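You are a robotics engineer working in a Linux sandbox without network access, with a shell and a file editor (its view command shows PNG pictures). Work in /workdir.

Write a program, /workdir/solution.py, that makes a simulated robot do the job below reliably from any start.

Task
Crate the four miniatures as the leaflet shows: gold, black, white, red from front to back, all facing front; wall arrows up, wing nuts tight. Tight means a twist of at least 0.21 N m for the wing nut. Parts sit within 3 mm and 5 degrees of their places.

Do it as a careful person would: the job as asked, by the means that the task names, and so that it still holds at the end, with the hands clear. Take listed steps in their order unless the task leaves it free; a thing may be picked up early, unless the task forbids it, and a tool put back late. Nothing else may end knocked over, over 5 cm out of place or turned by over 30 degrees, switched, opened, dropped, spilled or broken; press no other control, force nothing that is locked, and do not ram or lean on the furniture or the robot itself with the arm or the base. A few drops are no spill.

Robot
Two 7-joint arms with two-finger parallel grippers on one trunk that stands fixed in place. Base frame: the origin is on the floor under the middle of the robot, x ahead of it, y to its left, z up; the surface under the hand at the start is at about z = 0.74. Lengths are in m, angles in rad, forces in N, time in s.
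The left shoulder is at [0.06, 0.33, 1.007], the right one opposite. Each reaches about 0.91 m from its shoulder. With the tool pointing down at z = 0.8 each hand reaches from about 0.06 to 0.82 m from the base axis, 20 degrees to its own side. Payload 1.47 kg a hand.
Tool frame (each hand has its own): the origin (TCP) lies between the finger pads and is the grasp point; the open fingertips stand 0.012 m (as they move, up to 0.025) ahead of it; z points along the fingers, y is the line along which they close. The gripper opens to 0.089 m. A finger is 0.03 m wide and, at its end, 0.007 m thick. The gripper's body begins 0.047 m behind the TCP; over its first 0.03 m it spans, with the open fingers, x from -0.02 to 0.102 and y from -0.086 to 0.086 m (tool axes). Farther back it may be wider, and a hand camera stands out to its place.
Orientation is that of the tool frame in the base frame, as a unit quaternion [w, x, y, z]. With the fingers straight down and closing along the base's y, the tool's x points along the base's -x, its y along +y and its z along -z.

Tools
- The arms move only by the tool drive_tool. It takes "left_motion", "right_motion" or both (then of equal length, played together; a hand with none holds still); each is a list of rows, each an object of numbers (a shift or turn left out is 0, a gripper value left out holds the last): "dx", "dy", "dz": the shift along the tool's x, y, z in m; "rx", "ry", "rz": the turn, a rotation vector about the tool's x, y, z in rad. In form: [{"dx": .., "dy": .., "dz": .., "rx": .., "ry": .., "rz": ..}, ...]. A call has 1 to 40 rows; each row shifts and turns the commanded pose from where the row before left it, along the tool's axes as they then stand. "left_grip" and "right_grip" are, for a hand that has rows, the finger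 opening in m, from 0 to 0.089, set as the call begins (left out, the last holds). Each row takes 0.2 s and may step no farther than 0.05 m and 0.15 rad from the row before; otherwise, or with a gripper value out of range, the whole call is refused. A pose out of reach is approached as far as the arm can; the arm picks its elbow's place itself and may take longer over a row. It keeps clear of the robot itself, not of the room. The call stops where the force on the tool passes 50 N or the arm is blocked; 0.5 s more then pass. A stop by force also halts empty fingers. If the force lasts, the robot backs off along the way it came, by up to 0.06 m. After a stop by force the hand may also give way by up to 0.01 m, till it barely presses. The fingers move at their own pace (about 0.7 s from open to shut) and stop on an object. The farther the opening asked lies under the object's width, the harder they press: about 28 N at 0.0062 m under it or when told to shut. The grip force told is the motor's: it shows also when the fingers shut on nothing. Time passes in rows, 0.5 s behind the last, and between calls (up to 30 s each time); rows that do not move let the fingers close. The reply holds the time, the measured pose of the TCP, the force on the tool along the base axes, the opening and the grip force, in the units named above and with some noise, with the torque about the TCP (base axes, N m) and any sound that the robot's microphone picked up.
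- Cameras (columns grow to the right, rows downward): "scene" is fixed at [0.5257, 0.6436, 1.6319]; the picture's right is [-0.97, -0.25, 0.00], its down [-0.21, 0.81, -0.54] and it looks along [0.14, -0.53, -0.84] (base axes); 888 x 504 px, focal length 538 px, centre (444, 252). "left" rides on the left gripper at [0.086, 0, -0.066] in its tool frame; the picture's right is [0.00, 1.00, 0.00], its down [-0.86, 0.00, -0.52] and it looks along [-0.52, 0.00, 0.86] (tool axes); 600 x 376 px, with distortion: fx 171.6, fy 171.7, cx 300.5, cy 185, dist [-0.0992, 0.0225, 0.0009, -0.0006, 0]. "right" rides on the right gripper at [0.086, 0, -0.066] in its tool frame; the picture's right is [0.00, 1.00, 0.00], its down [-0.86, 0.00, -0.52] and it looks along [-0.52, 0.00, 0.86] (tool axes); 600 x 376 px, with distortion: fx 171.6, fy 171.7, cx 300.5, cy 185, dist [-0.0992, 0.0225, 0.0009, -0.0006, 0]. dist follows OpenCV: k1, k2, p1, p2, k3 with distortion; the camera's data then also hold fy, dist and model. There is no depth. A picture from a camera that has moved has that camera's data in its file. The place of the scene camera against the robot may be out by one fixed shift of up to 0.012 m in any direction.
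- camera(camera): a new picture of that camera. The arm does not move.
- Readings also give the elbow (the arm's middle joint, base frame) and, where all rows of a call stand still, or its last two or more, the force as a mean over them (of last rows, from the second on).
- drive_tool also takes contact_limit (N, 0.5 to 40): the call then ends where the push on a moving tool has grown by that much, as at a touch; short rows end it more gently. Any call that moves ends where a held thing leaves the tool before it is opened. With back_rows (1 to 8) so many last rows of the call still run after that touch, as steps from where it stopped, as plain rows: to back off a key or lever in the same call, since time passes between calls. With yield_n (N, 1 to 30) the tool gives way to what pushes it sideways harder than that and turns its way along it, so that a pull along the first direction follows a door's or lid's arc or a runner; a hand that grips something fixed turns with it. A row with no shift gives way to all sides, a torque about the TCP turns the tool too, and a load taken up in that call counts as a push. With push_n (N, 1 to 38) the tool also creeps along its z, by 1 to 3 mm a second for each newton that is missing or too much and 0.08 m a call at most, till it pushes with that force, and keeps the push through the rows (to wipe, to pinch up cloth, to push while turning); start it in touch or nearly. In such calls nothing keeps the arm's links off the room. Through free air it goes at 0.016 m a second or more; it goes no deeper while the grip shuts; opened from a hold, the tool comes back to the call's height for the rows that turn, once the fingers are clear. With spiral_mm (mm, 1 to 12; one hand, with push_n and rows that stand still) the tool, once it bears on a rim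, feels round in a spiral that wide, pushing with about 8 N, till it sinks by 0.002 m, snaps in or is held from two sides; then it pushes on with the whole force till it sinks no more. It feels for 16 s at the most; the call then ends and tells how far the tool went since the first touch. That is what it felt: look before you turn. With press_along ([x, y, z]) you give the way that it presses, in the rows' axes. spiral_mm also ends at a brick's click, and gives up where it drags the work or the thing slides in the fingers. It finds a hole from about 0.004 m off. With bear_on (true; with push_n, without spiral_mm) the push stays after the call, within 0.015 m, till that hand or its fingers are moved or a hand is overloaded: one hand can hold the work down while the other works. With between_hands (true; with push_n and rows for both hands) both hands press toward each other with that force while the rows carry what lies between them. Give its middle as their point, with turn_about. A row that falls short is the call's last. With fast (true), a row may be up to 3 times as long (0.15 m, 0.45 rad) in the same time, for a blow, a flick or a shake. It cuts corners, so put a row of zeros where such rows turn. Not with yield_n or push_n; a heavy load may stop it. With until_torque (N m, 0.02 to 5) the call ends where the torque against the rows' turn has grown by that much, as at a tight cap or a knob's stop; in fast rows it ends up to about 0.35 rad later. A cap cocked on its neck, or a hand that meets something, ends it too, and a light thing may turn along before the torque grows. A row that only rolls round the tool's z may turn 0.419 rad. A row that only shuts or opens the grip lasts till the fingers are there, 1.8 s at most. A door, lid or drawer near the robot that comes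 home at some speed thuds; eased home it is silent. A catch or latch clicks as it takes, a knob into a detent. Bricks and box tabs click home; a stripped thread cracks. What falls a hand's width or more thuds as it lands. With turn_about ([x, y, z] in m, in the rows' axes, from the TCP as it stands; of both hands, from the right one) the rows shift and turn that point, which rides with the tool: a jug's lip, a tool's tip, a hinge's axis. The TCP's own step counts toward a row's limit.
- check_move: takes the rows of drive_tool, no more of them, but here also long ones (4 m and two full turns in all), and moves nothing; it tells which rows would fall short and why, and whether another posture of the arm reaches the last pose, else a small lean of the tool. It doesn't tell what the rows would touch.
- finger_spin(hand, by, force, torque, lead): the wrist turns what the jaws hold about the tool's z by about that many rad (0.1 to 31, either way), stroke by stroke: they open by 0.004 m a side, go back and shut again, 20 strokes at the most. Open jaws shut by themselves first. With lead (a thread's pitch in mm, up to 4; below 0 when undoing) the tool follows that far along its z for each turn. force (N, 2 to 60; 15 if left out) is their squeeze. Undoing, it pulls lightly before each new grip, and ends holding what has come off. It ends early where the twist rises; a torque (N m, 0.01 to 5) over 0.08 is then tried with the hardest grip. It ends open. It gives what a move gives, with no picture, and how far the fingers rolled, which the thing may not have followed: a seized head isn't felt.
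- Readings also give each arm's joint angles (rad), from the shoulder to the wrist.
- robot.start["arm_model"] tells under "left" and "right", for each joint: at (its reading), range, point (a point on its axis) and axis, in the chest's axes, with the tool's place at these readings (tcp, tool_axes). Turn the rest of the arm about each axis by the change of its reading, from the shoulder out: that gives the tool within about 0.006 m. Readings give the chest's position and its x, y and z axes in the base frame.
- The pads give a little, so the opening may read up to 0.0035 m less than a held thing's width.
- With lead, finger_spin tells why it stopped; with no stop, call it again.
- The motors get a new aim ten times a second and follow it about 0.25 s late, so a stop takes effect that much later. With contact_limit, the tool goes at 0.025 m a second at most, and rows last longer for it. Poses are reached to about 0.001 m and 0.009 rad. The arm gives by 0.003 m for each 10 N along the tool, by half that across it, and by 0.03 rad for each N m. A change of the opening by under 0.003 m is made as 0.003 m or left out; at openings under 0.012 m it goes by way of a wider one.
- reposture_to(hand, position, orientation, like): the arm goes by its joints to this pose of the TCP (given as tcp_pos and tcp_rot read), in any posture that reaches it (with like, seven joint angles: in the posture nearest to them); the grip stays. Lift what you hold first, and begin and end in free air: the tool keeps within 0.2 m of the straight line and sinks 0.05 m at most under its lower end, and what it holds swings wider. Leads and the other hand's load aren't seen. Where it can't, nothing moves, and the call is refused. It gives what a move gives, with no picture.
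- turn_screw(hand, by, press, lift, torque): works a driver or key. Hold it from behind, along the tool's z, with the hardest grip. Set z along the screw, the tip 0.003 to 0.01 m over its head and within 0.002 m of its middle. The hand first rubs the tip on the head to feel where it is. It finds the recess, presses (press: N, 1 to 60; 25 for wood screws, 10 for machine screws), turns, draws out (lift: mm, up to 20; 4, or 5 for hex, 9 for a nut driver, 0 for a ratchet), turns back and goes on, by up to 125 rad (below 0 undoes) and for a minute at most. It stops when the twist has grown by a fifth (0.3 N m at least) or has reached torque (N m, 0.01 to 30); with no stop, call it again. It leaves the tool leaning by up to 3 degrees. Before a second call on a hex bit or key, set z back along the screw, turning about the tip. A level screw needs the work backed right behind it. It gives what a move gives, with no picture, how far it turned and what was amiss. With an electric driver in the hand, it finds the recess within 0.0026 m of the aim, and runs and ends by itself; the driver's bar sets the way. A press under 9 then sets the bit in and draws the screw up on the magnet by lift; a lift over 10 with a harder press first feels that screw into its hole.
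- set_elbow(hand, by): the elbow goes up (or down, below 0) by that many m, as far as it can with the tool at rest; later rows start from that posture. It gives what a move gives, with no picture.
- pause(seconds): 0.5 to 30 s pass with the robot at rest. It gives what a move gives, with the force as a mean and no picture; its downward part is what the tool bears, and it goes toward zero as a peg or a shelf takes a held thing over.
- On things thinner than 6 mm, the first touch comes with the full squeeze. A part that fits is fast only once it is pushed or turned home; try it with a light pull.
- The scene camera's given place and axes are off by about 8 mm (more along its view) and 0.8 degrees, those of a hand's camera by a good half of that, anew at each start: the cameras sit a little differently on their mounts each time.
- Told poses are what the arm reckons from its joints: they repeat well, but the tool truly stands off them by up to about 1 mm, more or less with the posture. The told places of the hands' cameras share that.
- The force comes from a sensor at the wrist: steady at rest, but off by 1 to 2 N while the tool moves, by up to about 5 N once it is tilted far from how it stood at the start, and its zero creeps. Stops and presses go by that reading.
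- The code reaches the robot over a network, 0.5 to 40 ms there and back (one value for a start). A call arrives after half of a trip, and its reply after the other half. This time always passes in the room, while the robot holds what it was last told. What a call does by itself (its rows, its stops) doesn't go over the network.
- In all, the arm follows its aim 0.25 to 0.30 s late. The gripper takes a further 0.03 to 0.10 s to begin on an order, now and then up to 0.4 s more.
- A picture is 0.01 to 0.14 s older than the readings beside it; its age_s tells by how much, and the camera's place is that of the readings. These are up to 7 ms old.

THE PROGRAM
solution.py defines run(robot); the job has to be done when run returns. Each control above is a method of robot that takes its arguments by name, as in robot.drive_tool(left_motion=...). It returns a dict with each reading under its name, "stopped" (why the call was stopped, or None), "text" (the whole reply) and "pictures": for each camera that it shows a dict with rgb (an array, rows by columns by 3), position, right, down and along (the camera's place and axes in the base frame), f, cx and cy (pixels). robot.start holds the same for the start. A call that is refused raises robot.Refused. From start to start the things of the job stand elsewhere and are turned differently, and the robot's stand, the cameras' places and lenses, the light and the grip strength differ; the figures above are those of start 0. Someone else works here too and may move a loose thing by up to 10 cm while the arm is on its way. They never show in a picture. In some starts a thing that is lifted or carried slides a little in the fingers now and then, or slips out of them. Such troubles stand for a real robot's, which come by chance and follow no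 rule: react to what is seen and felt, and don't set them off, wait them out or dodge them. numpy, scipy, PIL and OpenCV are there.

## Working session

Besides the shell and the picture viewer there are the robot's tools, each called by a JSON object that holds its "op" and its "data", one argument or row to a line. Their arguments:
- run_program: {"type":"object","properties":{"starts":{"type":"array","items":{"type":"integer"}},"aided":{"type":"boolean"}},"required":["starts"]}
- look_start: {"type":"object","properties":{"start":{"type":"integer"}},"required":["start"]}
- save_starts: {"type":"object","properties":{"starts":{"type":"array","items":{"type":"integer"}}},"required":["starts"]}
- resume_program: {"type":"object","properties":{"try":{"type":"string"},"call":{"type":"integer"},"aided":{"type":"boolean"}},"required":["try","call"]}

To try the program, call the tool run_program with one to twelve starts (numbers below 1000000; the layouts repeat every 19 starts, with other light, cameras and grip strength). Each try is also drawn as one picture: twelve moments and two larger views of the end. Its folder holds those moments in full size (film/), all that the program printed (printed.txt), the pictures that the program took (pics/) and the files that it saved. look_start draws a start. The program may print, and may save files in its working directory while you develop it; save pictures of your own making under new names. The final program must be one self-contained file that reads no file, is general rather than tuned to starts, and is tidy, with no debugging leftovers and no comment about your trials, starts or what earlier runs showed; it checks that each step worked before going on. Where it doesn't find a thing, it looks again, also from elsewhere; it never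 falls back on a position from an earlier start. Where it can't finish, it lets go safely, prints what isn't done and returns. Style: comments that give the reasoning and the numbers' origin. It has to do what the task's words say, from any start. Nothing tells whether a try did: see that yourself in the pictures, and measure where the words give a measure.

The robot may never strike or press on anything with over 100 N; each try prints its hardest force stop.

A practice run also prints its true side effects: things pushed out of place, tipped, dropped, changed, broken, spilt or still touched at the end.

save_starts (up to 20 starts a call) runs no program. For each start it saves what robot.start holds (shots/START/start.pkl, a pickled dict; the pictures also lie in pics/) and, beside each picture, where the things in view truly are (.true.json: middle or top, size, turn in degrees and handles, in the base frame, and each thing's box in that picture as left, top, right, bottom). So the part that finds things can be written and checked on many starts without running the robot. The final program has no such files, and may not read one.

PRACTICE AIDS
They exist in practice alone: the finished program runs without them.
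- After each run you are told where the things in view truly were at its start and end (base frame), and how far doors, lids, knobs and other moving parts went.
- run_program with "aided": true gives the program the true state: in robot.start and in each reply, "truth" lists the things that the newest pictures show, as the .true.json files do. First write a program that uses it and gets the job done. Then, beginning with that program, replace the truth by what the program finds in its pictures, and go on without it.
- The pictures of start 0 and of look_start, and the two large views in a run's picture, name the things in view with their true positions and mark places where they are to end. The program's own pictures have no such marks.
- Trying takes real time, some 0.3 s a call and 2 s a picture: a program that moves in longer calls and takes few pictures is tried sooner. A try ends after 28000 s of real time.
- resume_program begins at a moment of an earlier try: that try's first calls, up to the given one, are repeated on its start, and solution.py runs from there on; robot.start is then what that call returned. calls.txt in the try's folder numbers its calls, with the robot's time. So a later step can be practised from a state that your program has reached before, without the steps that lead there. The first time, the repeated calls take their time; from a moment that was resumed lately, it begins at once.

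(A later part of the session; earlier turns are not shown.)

```bash
cd /workdir && cat src/90_pack.py src/x13.py src/x10.py src/x_dev.py; cut -c1-200 runs/021_start3/log.txt | tail -70
```

```text
# ------------------------------------------------------------------ the job

def seat_at(x, y, z, yaw=0):
    return flat(x * MM, y * MM, z * MM, yaw * DEG)


Step = collections.namedtuple("Step", "kind colour seat")
# The leaflet's steps; the front is the robot's side.  The nuts go on crosswise.
LEAFLET = ([Step("black comb", None, seat_at(0, CHANNEL * side, FLOOR)) for side in (1, -1)]
           + [Step("miniature", colour, seat_at(x, 0, FLOOR + COMB_BACK, -90))
              for colour, x in zip(("red", "white", "black", "gold"), SLOTS[::-1])]
           + [Step("blue comb", None, seat_at(0, CHANNEL * side, FLOOR + 2 * COMB_BACK + FRAME_HEIGHT - 24))
              for side in (1, -1)]
           + [Step("wall", None, seat_at(GROOVE * x, GROOVE * y, FLOOR, 90 * x))
              for x, y in ((-1, 0), (1, 0), (0, -1), (0, 1))]
           + [Step("lid", None, seat_at(0, 0, POST_TOP))]
           + [Step("batten", None, seat_at(0, STUD * side, POST_TOP + LID_THICK)) for side in (1, -1)]
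           + [Step("nut", None, seat_at(STUD * x, STUD * y, POST_TOP + LID_THICK + BATTEN_THICK))
              for x, y in ((-1, -1), (1, 1), (-1, 1), (1, -1))])


class Packer(Fastener):
    def variants(self, step):
        """The poses that count as a step's seat."""
        return [step.seat @ turn(z=yaw * DEG) for yaw in range(0, 360, {"miniature": 360, "nut": 90}.get(step.kind, 180))]

    def plan(self, part, pose, step):
        """The move that takes a part from a pose to a step's seat, or None.  A nut needs an upright hand."""
        goals = [shift(z=LET_GO[step.kind] * MM) @ self.crate.pose @ seat for seat in self.variants(step)]
        return self.room.best_move(part, pose, goals, 0.1 if step.kind == "nut" else np.inf)

    def misplaced(self, part, seat):
        """How far a part's middle is from that of a seat (crate's frame), and the angle between them."""
        middle = shift(*part.shape.bounds.mean(0))
        return gap(self.crate.pose @ seat @ middle, part.pose @ middle)

    def free_spots(self, part, zone):
        """Upright poses on the mat, well clear of all else and of a zone; first those that both arms reach easily."""
        others = [t for t in self.things if t not in (part, self.board) and t.hand is None] + [zone]
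        racks = Thing("racks", self.board.pose, Shape([box((-140, 140), (140, 400), (0, 20), drawn=False)]))
        spots = [self.board.pose @ flat(x * MM, y * MM, 0, yaw * DEG)
                 for x in range(-140, 141, 20) for y in range(-400, 141, 20) for yaw in (0, 90)[:1 + (part.kind != "nut")]]
        spots.sort(key=lambda spot: np.hypot(spot[0, 3] - 0.44, spot[1, 3] - self.crate.pose[1, 3] + 0.22))
        room = 0.04 if part.kind == "nut" else 0.024
        for spot in spots:
            skin = apply(spot, part.shape.skin)
            if (np.abs(apply(inverse(self.board.pose), skin)[:, :2]) / MM < MAT).all() and all(
                    t.shape.clearance(apply(inverse(t.pose), skin), 0.05).min() > (0.001 if t is zone else room)
                    for t in others + [racks]):
                yield spot

    def surroundings(self, pull=0.0):
        """The zone round the crate, as it stands and drawn nearer, into which the gripper can't reach down:
        its body is 52 mm wide to each side."""
        reach = 88 + 52
        return Thing("zone", self.crate.pose, Shape([box((-reach - pull / MM, reach), (-reach, reach), (-20, 60), drawn=False)]))

    def set_aside(self, parts, zone, step=None):
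        """Stands one of the parts upright on a free spot from which it can go to its seat.  If none can be
        stood up from where it lies, one is first laid down elsewhere with its top toward the robot."""
        for upright, part in [(True, p) for p in parts] + [(False, p) for p in parts if abs(p.pose[2, 1]) > 0.7]:
            spots = (spot for spot in itertools.islice(self.free_spots(part, zone), 60)
                     if step is None or self.plan(part, spot, step))
            side = np.round(part.pose[2, 1])
            if not upright:
                rest, yaws = resting(part.kind, 90 * side)[0], side * np.array((-90, -45, -135, 180, 0))
            elif part.kind == "nut" and side:
                # Quite upright, it would have the fingers in the mat; from a tilt of 20 degrees it rights itself.
                rest, yaws = shift(z=4.5 * MM) @ turn(x=20 * DEG * side), side * np.array((90, 45, 135, 0, 180, -90))
            else:
                rest, yaws = np.eye(4), (0, 180, 90, -90) if part.kind == "nut" else (0, 180)
            goals = [spot @ turn(z=yaw * DEG) @ rest for spot in itertools.islice(spots, 4) for yaw in yaws]
            move = self.room.best_move(part, part.pose, goals)
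            if move:
                note('ASIDE', part.kind, upright, move.arm.hand, 'cost %.1f' % move.hold.cost, 'from', part.middle * 1000, 'to', move.goal[:3, 3] * 1000)
                self.pick(part, move)
                self.set_down(move.arm, move.goal, move.target)
                return
        raise Trouble(f"no {parts[0].kind} can be taken from where it lies")

    def make_room(self):
        """How much nearer the crate has to come for an upright hand to reach all studs.
        Clears away what is in its path, and what its walls would put out of the gripper's reach."""
        def reached(pull):
            # 60 mm over the stud and 15 mm farther out leave room for the approach.
            studs = apply(shift(0.015 - pull) @ self.crate.pose, [(STUD * x * MM, STUD * y * MM, 0.24) for x, y in CORNERS])
            return all(any(arm.linkage.may_reach(pointing_down(stud, 0)) for arm in self.arms) for stud in studs)

        pull = next(filter(reached, np.arange(0, 0.12, 0.01)), 0.12)
        zone = self.surroundings(pull)
        note('PULL', pull)
        for part in self.parts("batten") + self.parts("nut"):
            if zone.shape.clearance(apply(inverse(zone.pose) @ part.pose, part.shape.skin)).min() < -0.012:
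                if part.vague:
                    self.look_closer(part)
                self.set_aside([part], zone)
        return pull

    def choose(self, step):
        """A part for a step, and the move that takes it there."""
        for _ in range(4):
            parts = [part for part in self.parts(step.kind) if part.colour == step.colour]
            if not parts:
                raise Trouble(f"no {step.kind} is left to be found")
            for part in parts:
                if part.vague:
                    self.look_closer(part)
            for part in parts:
                move = self.plan(part, part.pose, step)
                if move:
                    return part, move
            self.set_aside(parts, self.surroundings(), step)
        raise Trouble(f"no {step.kind} can be brought to its place")

    def install(self, step):
        part, move = self.choose(step)
        note('MOVE', step.kind, step.colour, move.arm.hand, 'cost %.1f' % move.hold.cost, 'lean %d' % np.degrees(np.arccos(-move.hold.pose[2, 2])), 'open %.3f %.3f' % (move.source.opening, move.target.opening), len(move.source.poses), len(move.target.poses), 'from', part.middle * 1000)
        seat = inverse(self.crate.pose) @ shift(z=-LET_GO[step.kind] * MM) @ move.goal
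        self.pick(part, move)
        self.insert(part, move, seat)
        if step.kind == "nut":
            self.start_thread(move.arm, part, seat)
            self.screw_down(move.arm, part)
            move.arm.move(shift(z=0.04) @ move.arm.aim)
            move.arm.swing(move.target.angles)
            note('   TIGHT after %.2f turns' % part.turns)
            return
        self.leave(part, move)
        distance, angle = self.misplaced(part, seat)
        note('   PLACED', part.kind, 'off %.1f mm %.1f deg' % (distance * 1000, angle / DEG), part.middle * 1000)
def run(robot):
    c=Packer(robot); _CELL[0]=c
    try:
        restore(c,'/workdir/runs/020_start3/end.pkl'); arm=c.right
        nut=arm.held; nut.hand=arm.held=None; nut.seat=LEAFLET[-4].seat; nut.vague=False; c.arrange()
        arm.move(shift(z=.04)@arm.aim)
        for k,step in enumerate(LEAFLET[-3:]):
            c.install(step); save(c,'nut%d'%k)
        for a in c.arms: c.go(a,a.park)
    except Exception: note(traceback.format_exc())
    save(c,'end')
def run(robot):
    c=Packer(robot); _CELL[0]=c
    try:
        c.survey(); save(c,'survey')
        for k,step in enumerate(LEAFLET[:-4]):
            if k==8: pull=c.make_room()
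            if k==9 and pull: c.drag(c.parts('wall',True)[0],(-pull,0,0))
            c.install(*step); save(c,'step%d'%k); note('SAVED',k)
        for a in c.arms: c.go(a,a.park)
    except Exception: note(traceback.format_exc())
    save(c,'end')

# ---- dev only
import pickle,time,os,traceback
np.set_printoptions(precision=2,suppress=True,linewidth=200)
_T0=time.process_time(); _CELL=[None]; VIEWS=[]
def note(*a):
    c=_CELL[0]; t=max(x.reply['time'] for x in c.arms) if c else 0
    with open('log.txt','a') as f: print('%6.1f cpu%5.1f'%(t,time.process_time()-_T0),*a,file=f)
_view=Arm.view
def _v(self,picture):
    v=_view(self,picture); v.n=len(VIEWS); c=_CELL[0]
    e=dict(tag='',h=self.hand,rgb=v.rgb.astype(np.uint8),tool=v.tool,focal=v.focal,centre=v.centre,lens=v.lens,opening=self.opening,time=self.reply['time'])
    VIEWS.append(e); os.makedirs('views',exist_ok=True); pickle.dump(e,open('views/%03d.pkl'%v.n,'wb')); return v
Arm.view=_v
def state(c): return dict(things=[dict(kind=t.kind,pose=t.pose,hand=t.hand,colour=t.colour,seat=t.seat) for t in c.things],mounts={a.hand:(a.mount.pose,a.mount.colour) for a in c.arms},edges=c.edges,offsets={a.hand:a.offset for a in c.arms},n=len(VIEWS))
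def save(c,name): pickle.dump(state(c),open(name+'.pkl','wb'))
def restore(c,path):
    s=pickle.load(open(path,'rb')); c.things[:]=[]
    for d in s['things']:
        t=Thing(d['kind'],d['pose']); t.hand,t.colour,t.seat=d['hand'],d['colour'],d['seat']; c.things.append(t)
    c.board,c.crate=[[t for t in c.things if t.kind==k][0] for k in('board','crate')]
    c.edges=s['edges']; c.room.furnish(c.board,*c.edges)
    for a in c.arms:
        a.mount.pose,a.mount.colour=s['mounts'][a.hand]; a.offset=s['offsets'][a.hand]; a.aim=a.pose
        a.held=next((t for t in c.things if t.hand==a.hand),None)
1282.4 cpu  5.0    crate 0.70 436 0 [ 0.16  0.09  0.61 -0.42  0.88  0.44] views [22]
1287.5 cpu  5.1    stroke 2.20 roll -1.35 1.85 [567.22  61.72 928.28] [-0.6 -1.8  0.1] [-0.07  0.01  0.02] 0.0192 q3 -0.58 True
1294.3 cpu  5.1    fork blocked [ 0.1   0.31 50.  ] [0.  0.3 0.3] stopped in row 3 (right hand): the force on the tool changed by as much as was asked; the commanded pose now lies on the row's line, a
1296.8 cpu  5.2    crate 0.71 435 0 [-0.04 -0.07  0.53 -0.28  0.72  0.35] views [23]
1301.8 cpu  5.2    stroke 2.62 roll -1.35 1.85 [567.03  61.63 928.28] [0.1 0.2 0. ] [-0.12 -0.02  0.  ] 0.0192 q3 -0.59 True
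1308.8 cpu  5.2    fork blocked [ 0.52  0.44 49.85] [0.  0.5 0.5] stopped in row 3 (right hand): the force on the tool changed by as much as was asked; the commanded pose now lies on the row's line, a
1311.3 cpu  5.3    crate 0.70 434 0 [-0.13 -0.01  0.55 -0.02  0.6   0.03] views [24]
1316.4 cpu  5.3    stroke 3.04 roll -1.35 1.85 [567.13  61.82 927.65] [ 0.4 -0.4  0.3] [-0.14 -0.02  0.  ] 0.0192 q3 -0.63 True
1323.2 cpu  5.3    fork blocked [ 0.62  0.16 49.18] [-0.4  0.8  0.3] stopped in row 3 (right hand): the force on the tool changed by as much as was asked; the commanded pose now lies on the row's line
1325.7 cpu  5.5    crate 0.72 435 0 [ 0.11  0.13  0.59 -0.12  0.7   2.76] views [25]
1330.4 cpu  5.5    stroke 3.46 roll -1.35 1.85 [566.69  62.05 928.94] [ 0.2 -0.9  0.1] [-0.12 -0.01  0.01] 0.0192 q3 -0.63 True
1337.3 cpu  5.5    fork blocked [ 0.82  0.62 49.95] [-0.3  0.5  0.6] stopped in row 3 (right hand): the force on the tool changed by as much as was asked; the commanded pose now lies on the row's line
1339.8 cpu  5.6    crate 0.71 434 0 [-0.21 -0.11  0.47 -0.96  1.08  2.67] views [26]
1345.2 cpu  5.6    stroke 3.88 roll -1.35 1.85 [566.04  61.71 928.22] [2.1 0.9 0.1] [-0.13 -0.06 -0.01] 0.0192 q3 -0.61 True
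1352.2 cpu  5.6    fork blocked [ 0.38  0.83 49.34] [0.1 0.8 0. ] stopped in row 3 (right hand): the force on the tool changed by as much as was asked; the commanded pose now lies on the row's line, a
1354.8 cpu  5.8    crate 0.73 416 0 [-0.16 -0.09  0.61 -0.23  0.51 -3.96] views [27]
1359.4 cpu  5.8    stroke 4.30 roll -1.35 1.85 [567.    60.77 928.71] [ 1.9 -0.4  0. ] [-0.1  -0.07  0.  ] 0.0195 q3 -0.62 True
1366.3 cpu  5.8    fork blocked [ 0.28  0.24 48.69] [-0.3  0.7  0.1] stopped in row 3 (right hand): the force on the tool changed by as much as was asked; the commanded pose now lies on the row's line
1368.9 cpu  5.9    crate 0.72 434 0 [ 0.18 -0.04  0.5  -0.18  0.65  2.86] views [28]
1373.5 cpu  5.9    stroke 4.72 roll -1.35 1.85 [566.9   61.33 929.63] [1.6 0.6 0. ] [-0.17 -0.06 -0.01] 0.0192 q3 -0.62 True
1380.4 cpu  5.9    fork blocked [ 0.46  0.49 49.72] [-0.5  0.8  0. ] stopped in row 3 (right hand): the force on the tool changed by as much as was asked; the commanded pose now lies on the row's line
1383.0 cpu  6.0    crate 0.71 434 0 [-0.47  0.09  0.25 -0.78  0.73  0.23] views [29]
1388.4 cpu  6.0    stroke 5.14 roll -1.35 1.85 [565.76  62.95 928.82] [ 1.   0.7 -0.2] [-0.08 -0.09  0.  ] 0.0192 q3 -0.60 True
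1396.2 cpu  6.1    fork blocked [ 0.15  0.3  49.22] [-0.3  0.5 -0.2] stopped in row 3 (right hand): the force on the tool changed by as much as was asked; the commanded pose now lies on the row's line
1398.7 cpu  6.2    crate 0.73 419 0 [ 0.18 -0.17  0.53  0.06  0.28 -2.74] views [30]
1403.7 cpu  6.2    stroke 5.56 roll -1.35 1.85 [566.48  61.55 929.62] [1.4 0.2 0.3] [-0.1  -0.08 -0.01] 0.0192 q3 -0.60 True
1410.6 cpu  6.2    fork blocked [ 0.78  1.06 49.93] [-0.5  0.4  0.3] stopped in row 3 (right hand): the force on the tool changed by as much as was asked; the commanded pose now lies on the row's line
1413.1 cpu  6.3    crate 0.72 435 0 [-0.21 -0.04  0.39 -0.46  0.55  2.  ] views [31]
1418.2 cpu  6.3    stroke 5.98 roll -1.35 1.85 [566.42  61.32 927.93] [0.2 0.9 0.3] [-0.14 -0.09 -0.02] 0.0192 q3 -0.60 True
1425.1 cpu  6.3    fork blocked [ 0.43  0.82 49.35] [-0.7  0.8  0.1] stopped in row 3 (right hand): the force on the tool changed by as much as was asked; the commanded pose now lies on the row's line
1427.6 cpu  6.5    crate 0.72 436 0 [ 0.07  0.21  0.3  -0.65  0.72  1.02] views [32]
1432.7 cpu  6.5    stroke 6.40 roll -1.35 1.85 [566.65  61.74 928.75] [0.9 1.1 0.4] [-0.08 -0.09 -0.01] 0.0192 q3 -0.59 True
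1439.7 cpu  6.5    fork blocked [-0.01  0.08 47.08] [-0.4  0.7 -0.5] stopped in row 3 (right hand): the force on the tool changed by as much as was asked; the commanded pose now lies on the row's line
1442.2 cpu  6.6    crate 0.74 425 0 [-0.05 -0.24  0.47  0.04  0.33 -3.19] views [33]
1447.2 cpu  6.6    stroke 6.82 roll -1.35 1.85 [566.85  61.46 930.22] [-0.2  0.3  0. ] [-0.12 -0.05  0.  ] 0.0192 q3 -0.60 True
1454.2 cpu  6.6    fork blocked [ 0.1   0.45 49.2 ] [-0.4  0.3 -0.1] stopped in row 3 (right hand): the force on the tool changed by as much as was asked; the commanded pose now lies on the row's line
1456.7 cpu  6.8    crate 0.73 436 0 [-0.02  0.19  0.5  -0.2   0.53  0.62] views [34]
1461.3 cpu  6.8    stroke 7.24 roll -1.35 1.85 [567.14  61.44 928.87] [-1.2 -1.4 -0.2] [-0.16 -0.08  0.01] 0.0192 q3 -0.62 True
1468.2 cpu  6.8    fork blocked [ 0.49  0.56 49.65] [-0.5  1.  -0.2] stopped in row 3 (right hand): the force on the tool changed by as much as was asked; the commanded pose now lies on the row's line
1470.7 cpu  6.9    crate 0.70 412 0 [-0.22 -0.21  0.72  0.47  0.2  -3.55] views [35]
1476.2 cpu  6.9    stroke 7.66 roll -1.35 1.85 [566.29  60.9  929.07] [1.7 1.  0.2] [-0.12 -0.08 -0.02] 0.0192 q3 -0.62 True
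1483.0 cpu  6.9    fork blocked [ 0.29 -0.3  49.86] [-0.4  0.7  0.5] stopped in row 3 (right hand): the force on the tool changed by as much as was asked; the commanded pose now lies on the row's line
1485.5 cpu  7.1    crate 0.71 433 0 [ 0.13 -0.13  0.55  0.15  0.49  0.46] views [36]
1491.0 cpu  7.1    stroke 8.08 roll -1.35 1.85 [566.54  62.09 928.68] [-1.6  0.3  0.1] [-0.13  0.    0.01] 0.0195 q3 -0.58 True
1497.9 cpu  7.1    fork blocked [ 0.7   0.58 49.78] [-0.2  0.7  1.3] stopped in row 3 (right hand): the force on the tool changed by as much as was asked; the commanded pose now lies on the row's line
1500.4 cpu  7.3    crate 0.71 436 0 [-0.03  0.2   0.54 -0.09  0.57 -0.31] views [37]
1505.1 cpu  7.3    stroke 8.50 roll -1.35 1.85 [566.82  61.1  928.6 ] [0.9 1.4 0.1] [-0.1  -0.06 -0.01] 0.0192 q3 -0.59 True
1512.1 cpu  7.3    fork blocked [ 0.03  0.39 49.83] [-0.3  0.6  0.4] stopped in row 3 (right hand): the force on the tool changed by as much as was asked; the commanded pose now lies on the row's line
1514.6 cpu  7.5    crate 0.71 434 0 [-0.04 -0.14  0.48 -0.2   0.69  0.92] views [38]
1519.3 cpu  7.5    stroke 8.93 roll -1.35 1.85 [566.69  61.54 928.82] [-0.5  0.6  0.1] [-0.15 -0.08  0.  ] 0.0192 q3 -0.60 True
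1526.2 cpu  7.5    fork blocked [ 0.95  0.88 50.64] [0.1 0.4 0.1] stopped in row 3 (right hand): the force on the tool changed by as much as was asked; the commanded pose now lies on the row's line, a
1528.7 cpu  7.7    crate 0.73 433 0 [ 0.09  0.04  0.26 -0.49  1.04  2.64] views [39]
1533.4 cpu  7.7    stroke 9.35 roll -1.35 1.85 [566.24  61.09 927.73] [ 2.2  0.9 -0.1] [-0.14 -0.07  0.  ] 0.0192 q3 -0.61 True
1540.4 cpu  7.7    fork blocked [ 0.61  0.62 49.61] [-0.2  0.7 -0.3] stopped in row 3 (right hand): the force on the tool changed by as much as was asked; the commanded pose now lies on the row's line
1542.9 cpu  7.8    crate 0.72 434 0 [-0.32 -0.06  0.44 -0.74  0.66 -0.58] views [40]
1547.6 cpu  7.9    stroke 9.77 roll -1.35 1.85 [566.56  61.13 928.74] [ 1.6  0.7 -0.2] [-0.07 -0.1   0.  ] 0.0192 q3 -0.63 True
1554.4 cpu  7.9    fork blocked [ 0.27  0.48 49.63] [-0.2  0.6 -0.3] stopped in row 3 (right hand): the force on the tool changed by as much as was asked; the commanded pose now lies on the row's line
1556.9 cpu  8.0    crate 0.70 399 0 [-0.15 -0.29  0.6   0.15  0.08 -6.33] views [41]
1562.0 cpu  8.0    stroke 10.19 roll -1.35 1.85 [566.89  60.43 928.65] [ 1.6  0.9 -0.1] [-0.11 -0.06  0.  ] 0.0192 q3 -0.62 True
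1562.0 cpu  8.0 Traceback (most recent call last):
  File "solution.py", line 1998, in run
    c.install(step); save(c,'nut%d'%k)
    ~~~~~~~~~^^^^^^
  File "solution.py", line 1958, in install
    self.screw_down(move.arm, part)
    ~~~~~~~~~~~~~~~^^^^^^^^^^^^^^^^
  File "solution.py", line 1816, in screw_down
    raise Trouble("the nut doesn't take on its thread")
<run_path>.Trouble: the nut doesn't take on its thread
```

```bash
cd /workdir && cut -c1-260 runs/021_start3/log.txt | head -42; cat t17.py; grep -n "stopped in row 3" runs/021_start3/log.txt | head -1 | cut -c1-900
```

```text
1090.0 cpu  0.4    closer 0.50 [ 387.97 -490.73  746.4 ] -> [ 387.98 -490.11  746.04] x [ 0.42 -0.91 -0.  ] z [-0.91 -0.42 -0.07] [0, 1, 2]
1099.6 cpu  0.8    closer 0.52 [ 430.49 -471.97  746.06] -> [ 430.02 -471.48  746.51] x [ 0.08 -1.   -0.05] z [-1.   -0.09  0.05] [3, 4, 5]
1110.9 cpu  1.2    closer 0.53 [ 362.28 -391.13  755.29] -> [ 360.78 -389.36  755.18] x [ 0.51 -0.82  0.27] z [-0.85 -0.53  0.01] [6, 7, 8]
1110.9 cpu  2.9 ASIDE nut True right cost 10.0 from [ 387.98 -490.11  746.16] to [ 447.06 -235.47  752.56]
1116.8 cpu  2.9    confirm 0.68 178 [-0.82 -1.31 -2.37 89.99 -3.4  -3.56] views [9]
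1123.1 cpu  2.9    down [-0.37 -0.19  1.74 -0.3  -1.32  4.06] [-0.1  0.3  0.9] None q3 -0.01
1124.0 cpu  2.9    shut 31.9 [-0.8  3.   5.2] 27.5
1139.0 cpu  3.0    lowered [-0.04  0.62 -3.11] [ 0.1 -0.3 -0.3] q3 -0.05
1139.9 cpu  3.0    open [-0.1  0.1 -0.2]
1155.3 cpu  3.4    closer 0.61 [ 449.07 -237.04  757.88] -> [ 446.25 -235.23  757.29] x [ 0.71  0.71 -0.  ] z [ 0. -0.  1.] [10, 11, 12]
1155.3 cpu  3.7 MOVE nut None right cost 0.0 lean 0 open 0.017 0.017 11 5 from [ 446.25 -235.23  757.06]
1162.8 cpu  3.8    confirm 0.67 136 [ -1.22  -0.38  -0.21   0.19  -0.1  -12.45] views [13]
1168.6 cpu  3.8    down [ 0.62  0.09  0.84 -0.81 -0.63 -2.56] [0.1 0.6 0.2] None q3 -0.00
1169.7 cpu  3.8    shut 2.8 [-1.   0.5  4.2] 24.8
1179.0 cpu  3.9    crate 0.74 400 0 [ 0.4  -0.22  0.29 -1.1   0.97 -1.1 ] views [14]
1181.5 cpu  4.1    crate 0.72 354 0 [-0.14 -0.22 -0.42  0.57  0.1  -2.18] views [15]
1190.5 cpu  4.1    stop [ 0.79 -0.33  1.54] [0.3 0.2 0.7]
1190.5 cpu  4.1    lowered [ 0.79 -0.33  1.54] [0.3 0.2 0.7] q3 0.05
1190.5 cpu  4.1    feel (0, 0)
1194.8 cpu  4.1    started [566.05  64.46 939.99] [0.1 0.6 2.6] [0.   0.03 0.01] 0.0031 None
1196.1 cpu  4.1    open [ 0.1  0.3 -0.2]
1205.4 cpu  4.1    fork blocked [ 0.45  1.09 47.3 ] [ 0.3  0.4 -0.9] stopped in row 3 (right hand): the force on the tool changed by as much as was asked; the commanded pose now lies on the row's line, as far along as the tool got
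1207.9 cpu  4.2    crate 0.70 410 0 [ 0.6   0.34  0.02 -1.03  0.8   1.3 ] views [16]
1209.2 cpu  4.2    fork blocked [-0.79 -1.49 50.62] [-0.3  0.   1. ] stopped in row 3 (right hand): the force on the tool changed by as much as was asked; the commanded pose now lies on the row's line, as far along as the tool got
1212.5 cpu  4.3    crate 0.72 344 0 [-0.61  1.33 -0.39 -0.93  0.15 -3.78] views [17]
1216.1 cpu  4.4    stroke 0.10 roll 0.69 1.85 [565.63  63.98 926.94] [0.5 0.3 0.6] [-0.04  0.02  0.  ] 0.0192 q3 -0.60 True
1223.0 cpu  4.4    fork blocked [ 0.85  0.58 50.65] [-0.3  0.3  0.5] stopped in row 3 (right hand): the force on the tool changed by as much as was asked; the commanded pose now lies on the row's line, as far along as the tool got
1225.5 cpu  4.5    crate 0.69 343 0 [ 0.4  -1.48  0.14 -1.42  1.26  5.96] views [18]
1230.6 cpu  4.5    stroke 0.52 roll -1.35 1.85 [565.85  63.17 927.78] [ 0.1  0.2 -0.1] [-0.04  0.01 -0.02] 0.0189 q3 -0.61 True
1237.4 cpu  4.5    fork blocked [-0.02  0.43 49.89] [-0.2  0.7  0.1] stopped in row 3 (right hand): the force on the tool changed by as much as was asked; the commanded pose now lies on the row's line, as far along as the tool got
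1239.9 cpu  4.6    crate 0.71 410 0 [-0.27 -0.25  0.07 -0.56  0.65 -4.44] views [19]
1244.6 cpu  4.6    stroke 0.94 roll -1.35 1.85 [566.45  62.18 928.27] [-1.8  0.1 -0.4] [-0.06  0.03  0.01] 0.0192 q3 -0.62 True
1251.5 cpu  4.7    fork blocked [-0.01  0.55 48.62] [-0.4  0.6 -0.2] stopped in row 3 (right hand): the force on the tool changed by as much as was asked; the commanded pose now lies on the row's line, as far along as the tool got
1254.0 cpu  4.8    crate 0.72 413 0 [-0.05 -0.4   0.48  0.63  0.48 -7.97] views [20]
1258.6 cpu  4.8    stroke 1.36 roll -1.35 1.85 [567.37  60.5  929.57] [ 1.6 -0.5  0. ] [-0.09 -0.08  0.01] 0.0192 q3 -0.62 True
1265.5 cpu  4.8    fork blocked [ 0.91  0.56 49.89] [0.1 0.7 0.8] stopped in row 3 (right hand): the force on the tool changed by as much as was asked; the commanded pose now lies on the row's line, as far along as the tool got
1268.0 cpu  4.9    crate 0.71 436 0 [-0.21  0.3   0.58  0.22  0.14 -0.53] views [21]
1273.1 cpu  4.9    stroke 1.78 roll -1.35 1.85 [566.56  61.   928.48] [2.6 1.3 0.6] [-0.1  -0.03  0.  ] 0.0192 q3 -0.62 True
1279.9 cpu  4.9    fork blocked [-0.12 -0.02 50.11] [0.1 0.5 0.5] stopped in row 2 (right hand): the force on the tool changed by as much as was asked; the commanded pose now lies on the row's line, as far along as the tool got
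1282.4 cpu  5.0    crate 0.70 436 0 [ 0.16  0.09  0.61 -0.42  0.88  0.44] views [22]
1287.5 cpu  5.1    stroke 2.20 roll -1.35 1.85 [567.22  61.72 928.28] [-0.6 -1.8  0.1] [-0.07  0.01  0.02] 0.0192 q3 -0.58 True
1294.3 cpu  5.1    fork blocked [ 0.1   0.31 50.  ] [0.  0.3 0.3] stopped in row 3 (right hand): the force on the tool changed by as much as was asked; the commanded pose now lies on the row's line, as far along as the tool got
# show views of a run: python t17.py RUNDIR n[:x0,y0,x1,y1] ...
from dev import *
d=sys.argv[1]; ims=[]
for n in sys.argv[2:]:
    n,*b=n.split(':'); e=pickle.load(open('%s/views/%03d.pkl'%(d,int(n)),'rb')); im=bgr(e['rgb'])
    if b: x0,y0,x1,y1=map(int,b[0].split(',')); im=cv2.resize(im[y0:y1,x0:x1],None,fx=600/(x1-x0),fy=600/(x1-x0),interpolation=cv2.INTER_CUBIC)
    ims.append(im)
sheet(ims,2,'v/a.png',1,[a.split(':')[0] for a in sys.argv[2:]])
22:1205.4 cpu  4.1    fork blocked [ 0.45  1.09 47.3 ] [ 0.3  0.4 -0.9] stopped in row 3 (right hand): the force on the tool changed by as much as was asked; the commanded pose now lies on the row's line, as far along as the tool got
```

```bash
cd /workdir && cat src/x12.py src/x12b.py; cut -c1-220 runs/018_start3/log.txt | head -40; ls runs | tail -12
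```

```text
def rd(arm,tag=''):
    note(tag,'z %.2f'%(arm.pose[2,3]*1e3),'xy',arm.pose[:2,3]*1e3,'F',arm.read('contact_force'),'M',np.round(arm.read('moment'),3).tolist(),'w %.1f'%(arm.opening*1e3),'q7 %.3f q3 %.2f'%(arm.angles[6],arm.angles[2]),str(arm.reply['stopped'])[:100])
def roll(arm,by,step=0.4,**o):
    n=int(abs(by)/step)+1; a=arm.aim
    return arm.drive([a@turn(z=by*(k+1)/n) for k in range(n)]+[a@turn(z=by)]*2,**o)
def run(robot):
    c=Packer(robot); _CELL[0]=c
    try:
        restore(c,'/workdir/runs/017_start3/end.pkl'); arm=c.right
        yaw=np.arctan2(arm.pose[0,1],-arm.pose[1,1])
        R=np.eye(4); R[:3,:3]=arm.pose[:3,:3]
        R=turn(*np.cross(R[:3,2],(0,0,-1)))@R
        at=lambda z,a: shift(.4050,-.0963,z)@R@turn(z=a)
        nut=0.0; now=0.0; play=0.55; arm.grip(0.019)
        for k in range(24):
            arm.move(at(.953,now)); roll(arm,nut-np.pi-now); now=nut-np.pi
            if k%4==0: arm.look(); c.left.look()
            ok=arm.move(at(.930,now),step=5*MM,contact_limit=4); ok or rd(arm,'down')
            if not ok: break
            ok=roll(arm,-now,until_torque=0.1); rd(arm,'stroke %d'%k); now=0; nut=-play
            if not ok: break
        save(c,'snug')
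        for k in range(1):
            arm.drive([arm.aim]*3); rd(arm,'rest')
        for k in range(20):
            if abs(arm.read('moment')[2])>0.3 or arm.angles[6]>2.95: break
            roll(arm,0.03); rd(arm,'creep')
        arm.look(); c.left.look()
    except Exception: note(traceback.format_exc())
    save(c,'end')
def rd(arm,tag=''):
    note(tag,'z %.2f'%(arm.pose[2,3]*1e3),'xy',arm.pose[:2,3]*1e3,'F',arm.read('contact_force'),'M',np.round(arm.read('moment'),3).tolist(),'w %.1f'%(arm.opening*1e3),'q7 %.3f q3 %.2f'%(arm.angles[6],arm.angles[2]),str(arm.reply['stopped'])[:100])
def roll(arm,by,step=0.4,**o):
    n=int(abs(by)/step)+1; a=arm.aim
    return arm.drive([a@turn(z=by*(k+1)/n) for k in range(n)]+[a@turn(z=by)]*2,**o)
def run(robot):
    c=Packer(robot); _CELL[0]=c
    try:
        restore(c,'/workdir/runs/019_start3/end.pkl'); arm=c.right
        roll(arm,-0.55); rd(arm,'back'); arm.look()
        arm.grip(0); arm.drive([arm.aim]*3); rd(arm,'shut'); note(arm.reply['text'].replace('\n','|'))
        for k in range(36):
            if abs(arm.read('moment')[2])>0.33 or arm.angles[6]>2.95: break
            roll(arm,0.04); rd(arm,'creep')
        arm.drive([arm.aim]*5); rd(arm,'rest')
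        arm.look(); c.left.look()
        roll(arm,-0.02); rd(arm,'ease')
        arm.grip(0.022); rd(arm,'open')
        arm.move(shift(z=.03)@arm.aim); rd(arm,'up'); arm.look(); c.left.look()
    except Exception: note(traceback.format_exc())
    save(c,'end')
 921.0 cpu  0.1 down z 929.61 xy [405.35 -96.06] F [0.2 0.2 0.2] M [-0.01, 0.03, -0.01] w 16.1 q7 -0.447 q3 0.02 None
 924.3 cpu  0.1 stroke 0 z 930.01 xy [405.05 -95.76] F [0.1 0.7 0.2] M [-0.03, 0.07, -0.01] w 16.1 q7 2.686 q3 0.14 None
 929.8 cpu  0.1 down z 938.11 xy [406.15 -96.06] F [-0.1  0.3  0.7] M [-0.04, 0.05, -0.01] w 16.1 q7 -0.873 q3 -0.06 stopped in row 5 (right hand): the force on the tool changed by as much as was asked; the commanded 
 931.0 cpu  0.1 rest z 938.31 xy [405.15 -95.76] F [0.3 0.3 0.1] M [-0.03, 0.05, -0.02] w 16.1 q7 -0.871 q3 -0.06 None
 932.1 cpu  0.1 rest z 938.21 xy [405.15 -95.86] F [0.2 0.3 0.1] M [-0.02, 0.03, -0.01] w 16.1 q7 -0.871 q3 -0.06 None
 933.3 cpu  0.1 rest z 938.21 xy [405.15 -95.86] F [0.2 0.3 0.2] M [-0.03, 0.02, -0.01] w 16.1 q7 -0.871 q3 -0.06 None
 934.5 cpu  0.1 creep z 938.21 xy [405.15 -95.86] F [ 0.1  0.2 -0.1] M [-0.02, 0.02, -0.02] w 16.1 q7 -0.845 q3 -0.06 None
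 935.6 cpu  0.1 creep z 938.21 xy [405.15 -95.86] F [0.2 0.4 0. ] M [-0.05, 0.03, -0.01] w 16.1 q7 -0.812 q3 -0.05 None
 936.8 cpu  0.1 creep z 938.21 xy [405.15 -95.86] F [0.3 0.4 0.4] M [-0.05, 0.04, -0.02] w 16.1 q7 -0.784 q3 -0.05 None
 937.9 cpu  0.1 creep z 938.21 xy [405.15 -95.86] F [ 0.2  0.2 -0.1] M [-0.01, 0.03, -0.01] w 16.1 q7 -0.757 q3 -0.05 None
 939.1 cpu  0.1 creep z 938.21 xy [405.15 -95.86] F [ 0.1  0.4 -0.2] M [-0.05, 0.02, -0.01] w 16.1 q7 -0.724 q3 -0.05 None
 940.2 cpu  0.1 creep z 938.21 xy [405.15 -95.86] F [0.2 0.3 0. ] M [-0.03, 0.03, -0.01] w 16.1 q7 -0.695 q3 -0.04 None
 941.4 cpu  0.1 creep z 938.21 xy [405.15 -95.86] F [0.3 0.3 0.3] M [-0.03, 0.04, -0.01] w 16.1 q7 -0.665 q3 -0.04 None
 942.5 cpu  0.1 creep z 938.31 xy [405.15 -95.86] F [0.2 0.1 0.1] M [0.0, 0.03, -0.01] w 16.1 q7 -0.635 q3 -0.04 None
 943.7 cpu  0.1 creep z 938.31 xy [405.15 -95.86] F [ 0.   0.3 -0.2] M [-0.03, -0.01, -0.01] w 16.1 q7 -0.604 q3 -0.04 None
 944.9 cpu  0.1 creep z 938.21 xy [405.15 -95.86] F [0.2 0.8 0.1] M [-0.11, 0.02, -0.02] w 16.1 q7 -0.574 q3 -0.04 None
 946.0 cpu  0.1 creep z 938.31 xy [405.15 -95.86] F [ 0.   0.2 -0.1] M [0.0, -0.01, -0.01] w 16.1 q7 -0.548 q3 -0.03 None
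 947.2 cpu  0.1 creep z 938.21 xy [405.15 -95.86] F [ 0.1  0.5 -0.2] M [-0.05, 0.01, -0.01] w 16.1 q7 -0.515 q3 -0.03 None
 948.3 cpu  0.1 creep z 938.21 xy [405.15 -95.86] F [ 0.1  0.7 -0.2] M [-0.09, 0.01, -0.01] w 16.1 q7 -0.485 q3 -0.03 None
 949.5 cpu  0.1 creep z 938.21 xy [405.15 -95.86] F [0.4 0.6 0. ] M [-0.08, 0.05, -0.01] w 16.1 q7 -0.454 q3 -0.02 None
 950.6 cpu  0.1 creep z 938.21 xy [405.15 -95.86] F [0.  0.3 0.1] M [-0.02, 0.0, -0.01] w 16.1 q7 -0.428 q3 -0.02 None
 951.8 cpu  0.1 creep z 938.21 xy [404.95 -95.76] F [-0.7  0.8 -0.2] M [-0.03, 0.03, 0.0] w 16.1 q7 -0.394 q3 -0.02 None
 953.0 cpu  0.1 creep z 938.11 xy [405.25 -95.56] F [-0.6  0.6  0. ] M [0.0, 0.04, 0.0] w 16.1 q7 -0.368 q3 -0.02 None
 954.1 cpu  0.1 creep z 938.11 xy [405.05 -95.56] F [-0.5  0.2 -0.4] M [0.01, 0.02, 0.01] w 16.4 q7 -0.335 q3 -0.02 None
 955.3 cpu  0.1 creep z 938.11 xy [405.05 -95.56] F [-0.1  0.5 -0.2] M [-0.06, -0.01, 0.01] w 16.4 q7 -0.307 q3 -0.01 None
 956.4 cpu  0.1 creep z 938.11 xy [405.05 -95.56] F [0.4 0.2 0.3] M [-0.02, 0.04, 0.01] w 16.4 q7 -0.279 q3 -0.01 None
 957.6 cpu  0.1 creep z 938.11 xy [405.05 -95.56] F [0.1 0.3 0.2] M [-0.06, 0.0, 0.01] w 16.4 q7 -0.251 q3 -0.01 None
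 958.8 cpu  0.1 creep z 938.11 xy [405.05 -95.56] F [0.4 0.2 0.2] M [-0.03, 0.03, 0.01] w 16.4 q7 -0.220 q3 -0.01 None
 959.9 cpu  0.1 creep z 938.11 xy [405.05 -95.56] F [ 0.5 -0.1  0. ] M [0.02, 0.04, 0.01] w 16.4 q7 -0.190 q3 -0.00 None
 961.1 cpu  0.2 creep z 938.11 xy [405.05 -95.56] F [0.3 0.2 0.1] M [-0.04, 0.03, 0.0] w 16.4 q7 -0.154 q3 -0.00 None
 962.2 cpu  0.2 creep z 938.11 xy [405.05 -95.56] F [ 0.2  0.3 -0.1] M [-0.05, 0.02, 0.01] w 16.4 q7 -0.129 q3 0.00 None
 963.4 cpu  0.2 creep z 938.11 xy [405.15 -95.56] F [ 0.2  0.5 -0.1] M [-0.06, 0.02, 0.01] w 16.4 q7 -0.099 q3 0.00 None
 964.5 cpu  0.2 creep z 938.11 xy [405.15 -95.66] F [ 0.1  0.4 -0.2] M [-0.05, 0.01, 0.01] w 16.4 q7 -0.068 q3 0.01 None
 965.7 cpu  0.2 creep z 938.11 xy [405.15 -95.66] F [0.3 0.1 0.2] M [0.01, 0.03, 0.01] w 16.4 q7 -0.037 q3 0.01 None
 966.9 cpu  0.2 creep z 938.11 xy [405.15 -95.66] F [0.1 0.  0.1] M [0.02, 0.01, 0.01] w 16.4 q7 -0.009 q3 0.01 None
 968.0 cpu  0.2 creep z 938.11 xy [405.15 -95.66] F [ 0.1  0.  -0.4] M [0.01, 0.0, 0.01] w 16.4 q7 0.017 q3 0.01 None
 969.2 cpu  0.2 creep z 938.01 xy [405.15 -95.66] F [0.1 0.1 0. ] M [-0.01, 0.01, 0.01] w 16.4 q7 0.054 q3 0.02 None
 970.3 cpu  0.2 creep z 938.01 xy [405.15 -95.66] F [ 0.2  0.  -0.2] M [0.0, 0.01, 0.01] w 16.4 q7 0.080 q3 0.02 None
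 971.5 cpu  0.2 creep z 938.01 xy [405.15 -95.66] F [0.1 0.2 0.2] M [-0.04, 0.0, 0.01] w 16.4 q7 0.108 q3 0.02 None
 972.6 cpu  0.2 creep z 938.01 xy [405.15 -95.66] F [ 0.2 -0.1  0.3] M [0.0, 0.0, 0.01] w 16.4 q7 0.140 q3 0.02 None
014_start12
014_start8
015_start0
015_start12
015_start3
015_start9
016_start3
017_start3
018_start3
019_start3
020_start3
021_start3
```

```bash
cd /workdir && python t17.py runs/021_start3 15:220,120,380,260 16:220,120,380,260 17:220,120,380,260 18:220,120,380,260 19:220,120,380,260 30:220,120,380,260; cut -c1-200 runs/017_start3/log.txt | head -50; cat src/x11.py
```

```text
 907.5 cpu  0.1 [-3.05  3.05] -1.0
 907.5 cpu  0.1 start z 940.55 xy [405.12 -96.56] F [-0.9  1.1 -0.5] M [-0.04, 0.05, -0.01] w 2.8 q7 0.59 q3 0.04 None
 909.3 cpu  0.1 pinch z 940.45 xy [405.02 -96.86] F [-2.3  0.2  0.6] M [-0.05, 0.08, 0.02] w 3.1 q7 1.29 q3 0.10 None
 909.3 cpu  0.1 0651, -0.321, 1.3041]|right joints allow a turn about the tool's z of: [1.745, -4.363]|chest position: [-0.0001, -0.0001, 1.0069]|chest axes: [[1.0, 0.0, 0.0001], [0.0, 1.0, 0.0], [-0.
 911.1 cpu  0.1 pinch z 940.25 xy [404.62 -97.06] F [-2.8 -0.3  1.2] M [-0.14, 0.1, 0.02] w 3.1 q7 1.99 q3 0.15 None
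 912.8 cpu  0.1 pinch z 940.15 xy [404.42 -97.16] F [-2.9  0.2  0.9] M [-0.06, 0.13, 0.02] w 3.1 q7 2.68 q3 0.21 None
 913.8 cpu  0.1 open z 940.38 xy [405.29 -96.57] F [0.3 0.3 0. ] M [-0.03, 0.04, -0.01] w 16.1 q7 2.68 q3 0.21 None
 915.2 cpu  0.1 up z 943.48 xy [404.99 -96.67] F [ 0.7  0.3 -0.2] M [-0.03, 0.1, -0.02] w 16.1 q7 2.68 q3 0.21 None
def closeups(c,nut):
    views=[]
    arm=c.right if nut.middle[1]<0.1 else c.left
    for yaw in (0,70,-70):
        views+=c.look_at(arm,nut.middle,0.15,yaw)
    others=[t for t in c.things if t is not nut and t is not c.board]
    score,found=settle_nut(shift(*nut.middle),views,c.board,others)
    note('closeup',score,nut.pose[:3,3]*1e3,'->',found.pose[:3,3]*1e3,found.pose[:3,0],found.pose[:3,2],[v.n for v in views])
    nut.pose=found.pose
def rd(arm,tag=''):
    note(tag,'z %.2f'%(arm.pose[2,3]*1e3),'xy',arm.pose[:2,3]*1e3,'F',arm.read('contact_force'),'M',np.round(arm.read('moment'),3).tolist(),'w %.1f'%(arm.opening*1e3),'q7 %.2f q3 %.2f'%(arm.angles[6],arm.angles[2]),str(arm.reply['stopped'])[:70])
def run(robot):
    c=Packer(robot); _CELL[0]=c
    try:
        restore(c,'/workdir/runs/015_start3/end.pkl')
        for n in c.parts('nut'): note(n.pose[:3,3]*1e3,n.pose[:3,2])
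        part=max(c.parts('nut'),key=lambda n:n.pose[2,2]); closeups(c,part)
        kind,_,seat=LEAFLET[-4]
        move=c.room.best_move(part,part.pose,[c.crate.pose@s for s in c.variants(kind,seat)])
        note('MOVE',move.arm.hand,move.hold.cost,move.target.angles)
        seat=inverse(c.crate.pose)@move.goal; arm,way=move.arm,move.target; entry=ENTRY['nut']*MM
        c.pick(part,move); c.go(arm,way.angles); c.watch(arm,way,apply(move.goal,(0,0,entry)))
        aim=lambda: c.crate.pose@seat@inverse(part.pose)
        c.measure(part,c.observe(arm))
        arm.move(shift(z=entry+8*MM)@aim(),step=.015); c.measure(part,c.observe(arm))
        arm.move(shift(z=entry+3*MM)@aim()); c.measure(part,c.observe(arm))
        save(c,'hover'); note('seat z of tool',aim()[:3,3]*1e3)
        tool=arm.centre(shift(z=entry+2*MM)@aim())@aim(); rd(arm,'centred')
        for h in np.arange(entry+MM,0,-MM):
            arm.move(shift(z=h)@tool,step=MM); rd(arm,'h %.1f'%(h*1e3))
            if arm.read('contact_force')[2]>4: break
        c.measure(part,c.observe(arm))
    except Exception: note(traceback.format_exc())
    save(c,'end')
```

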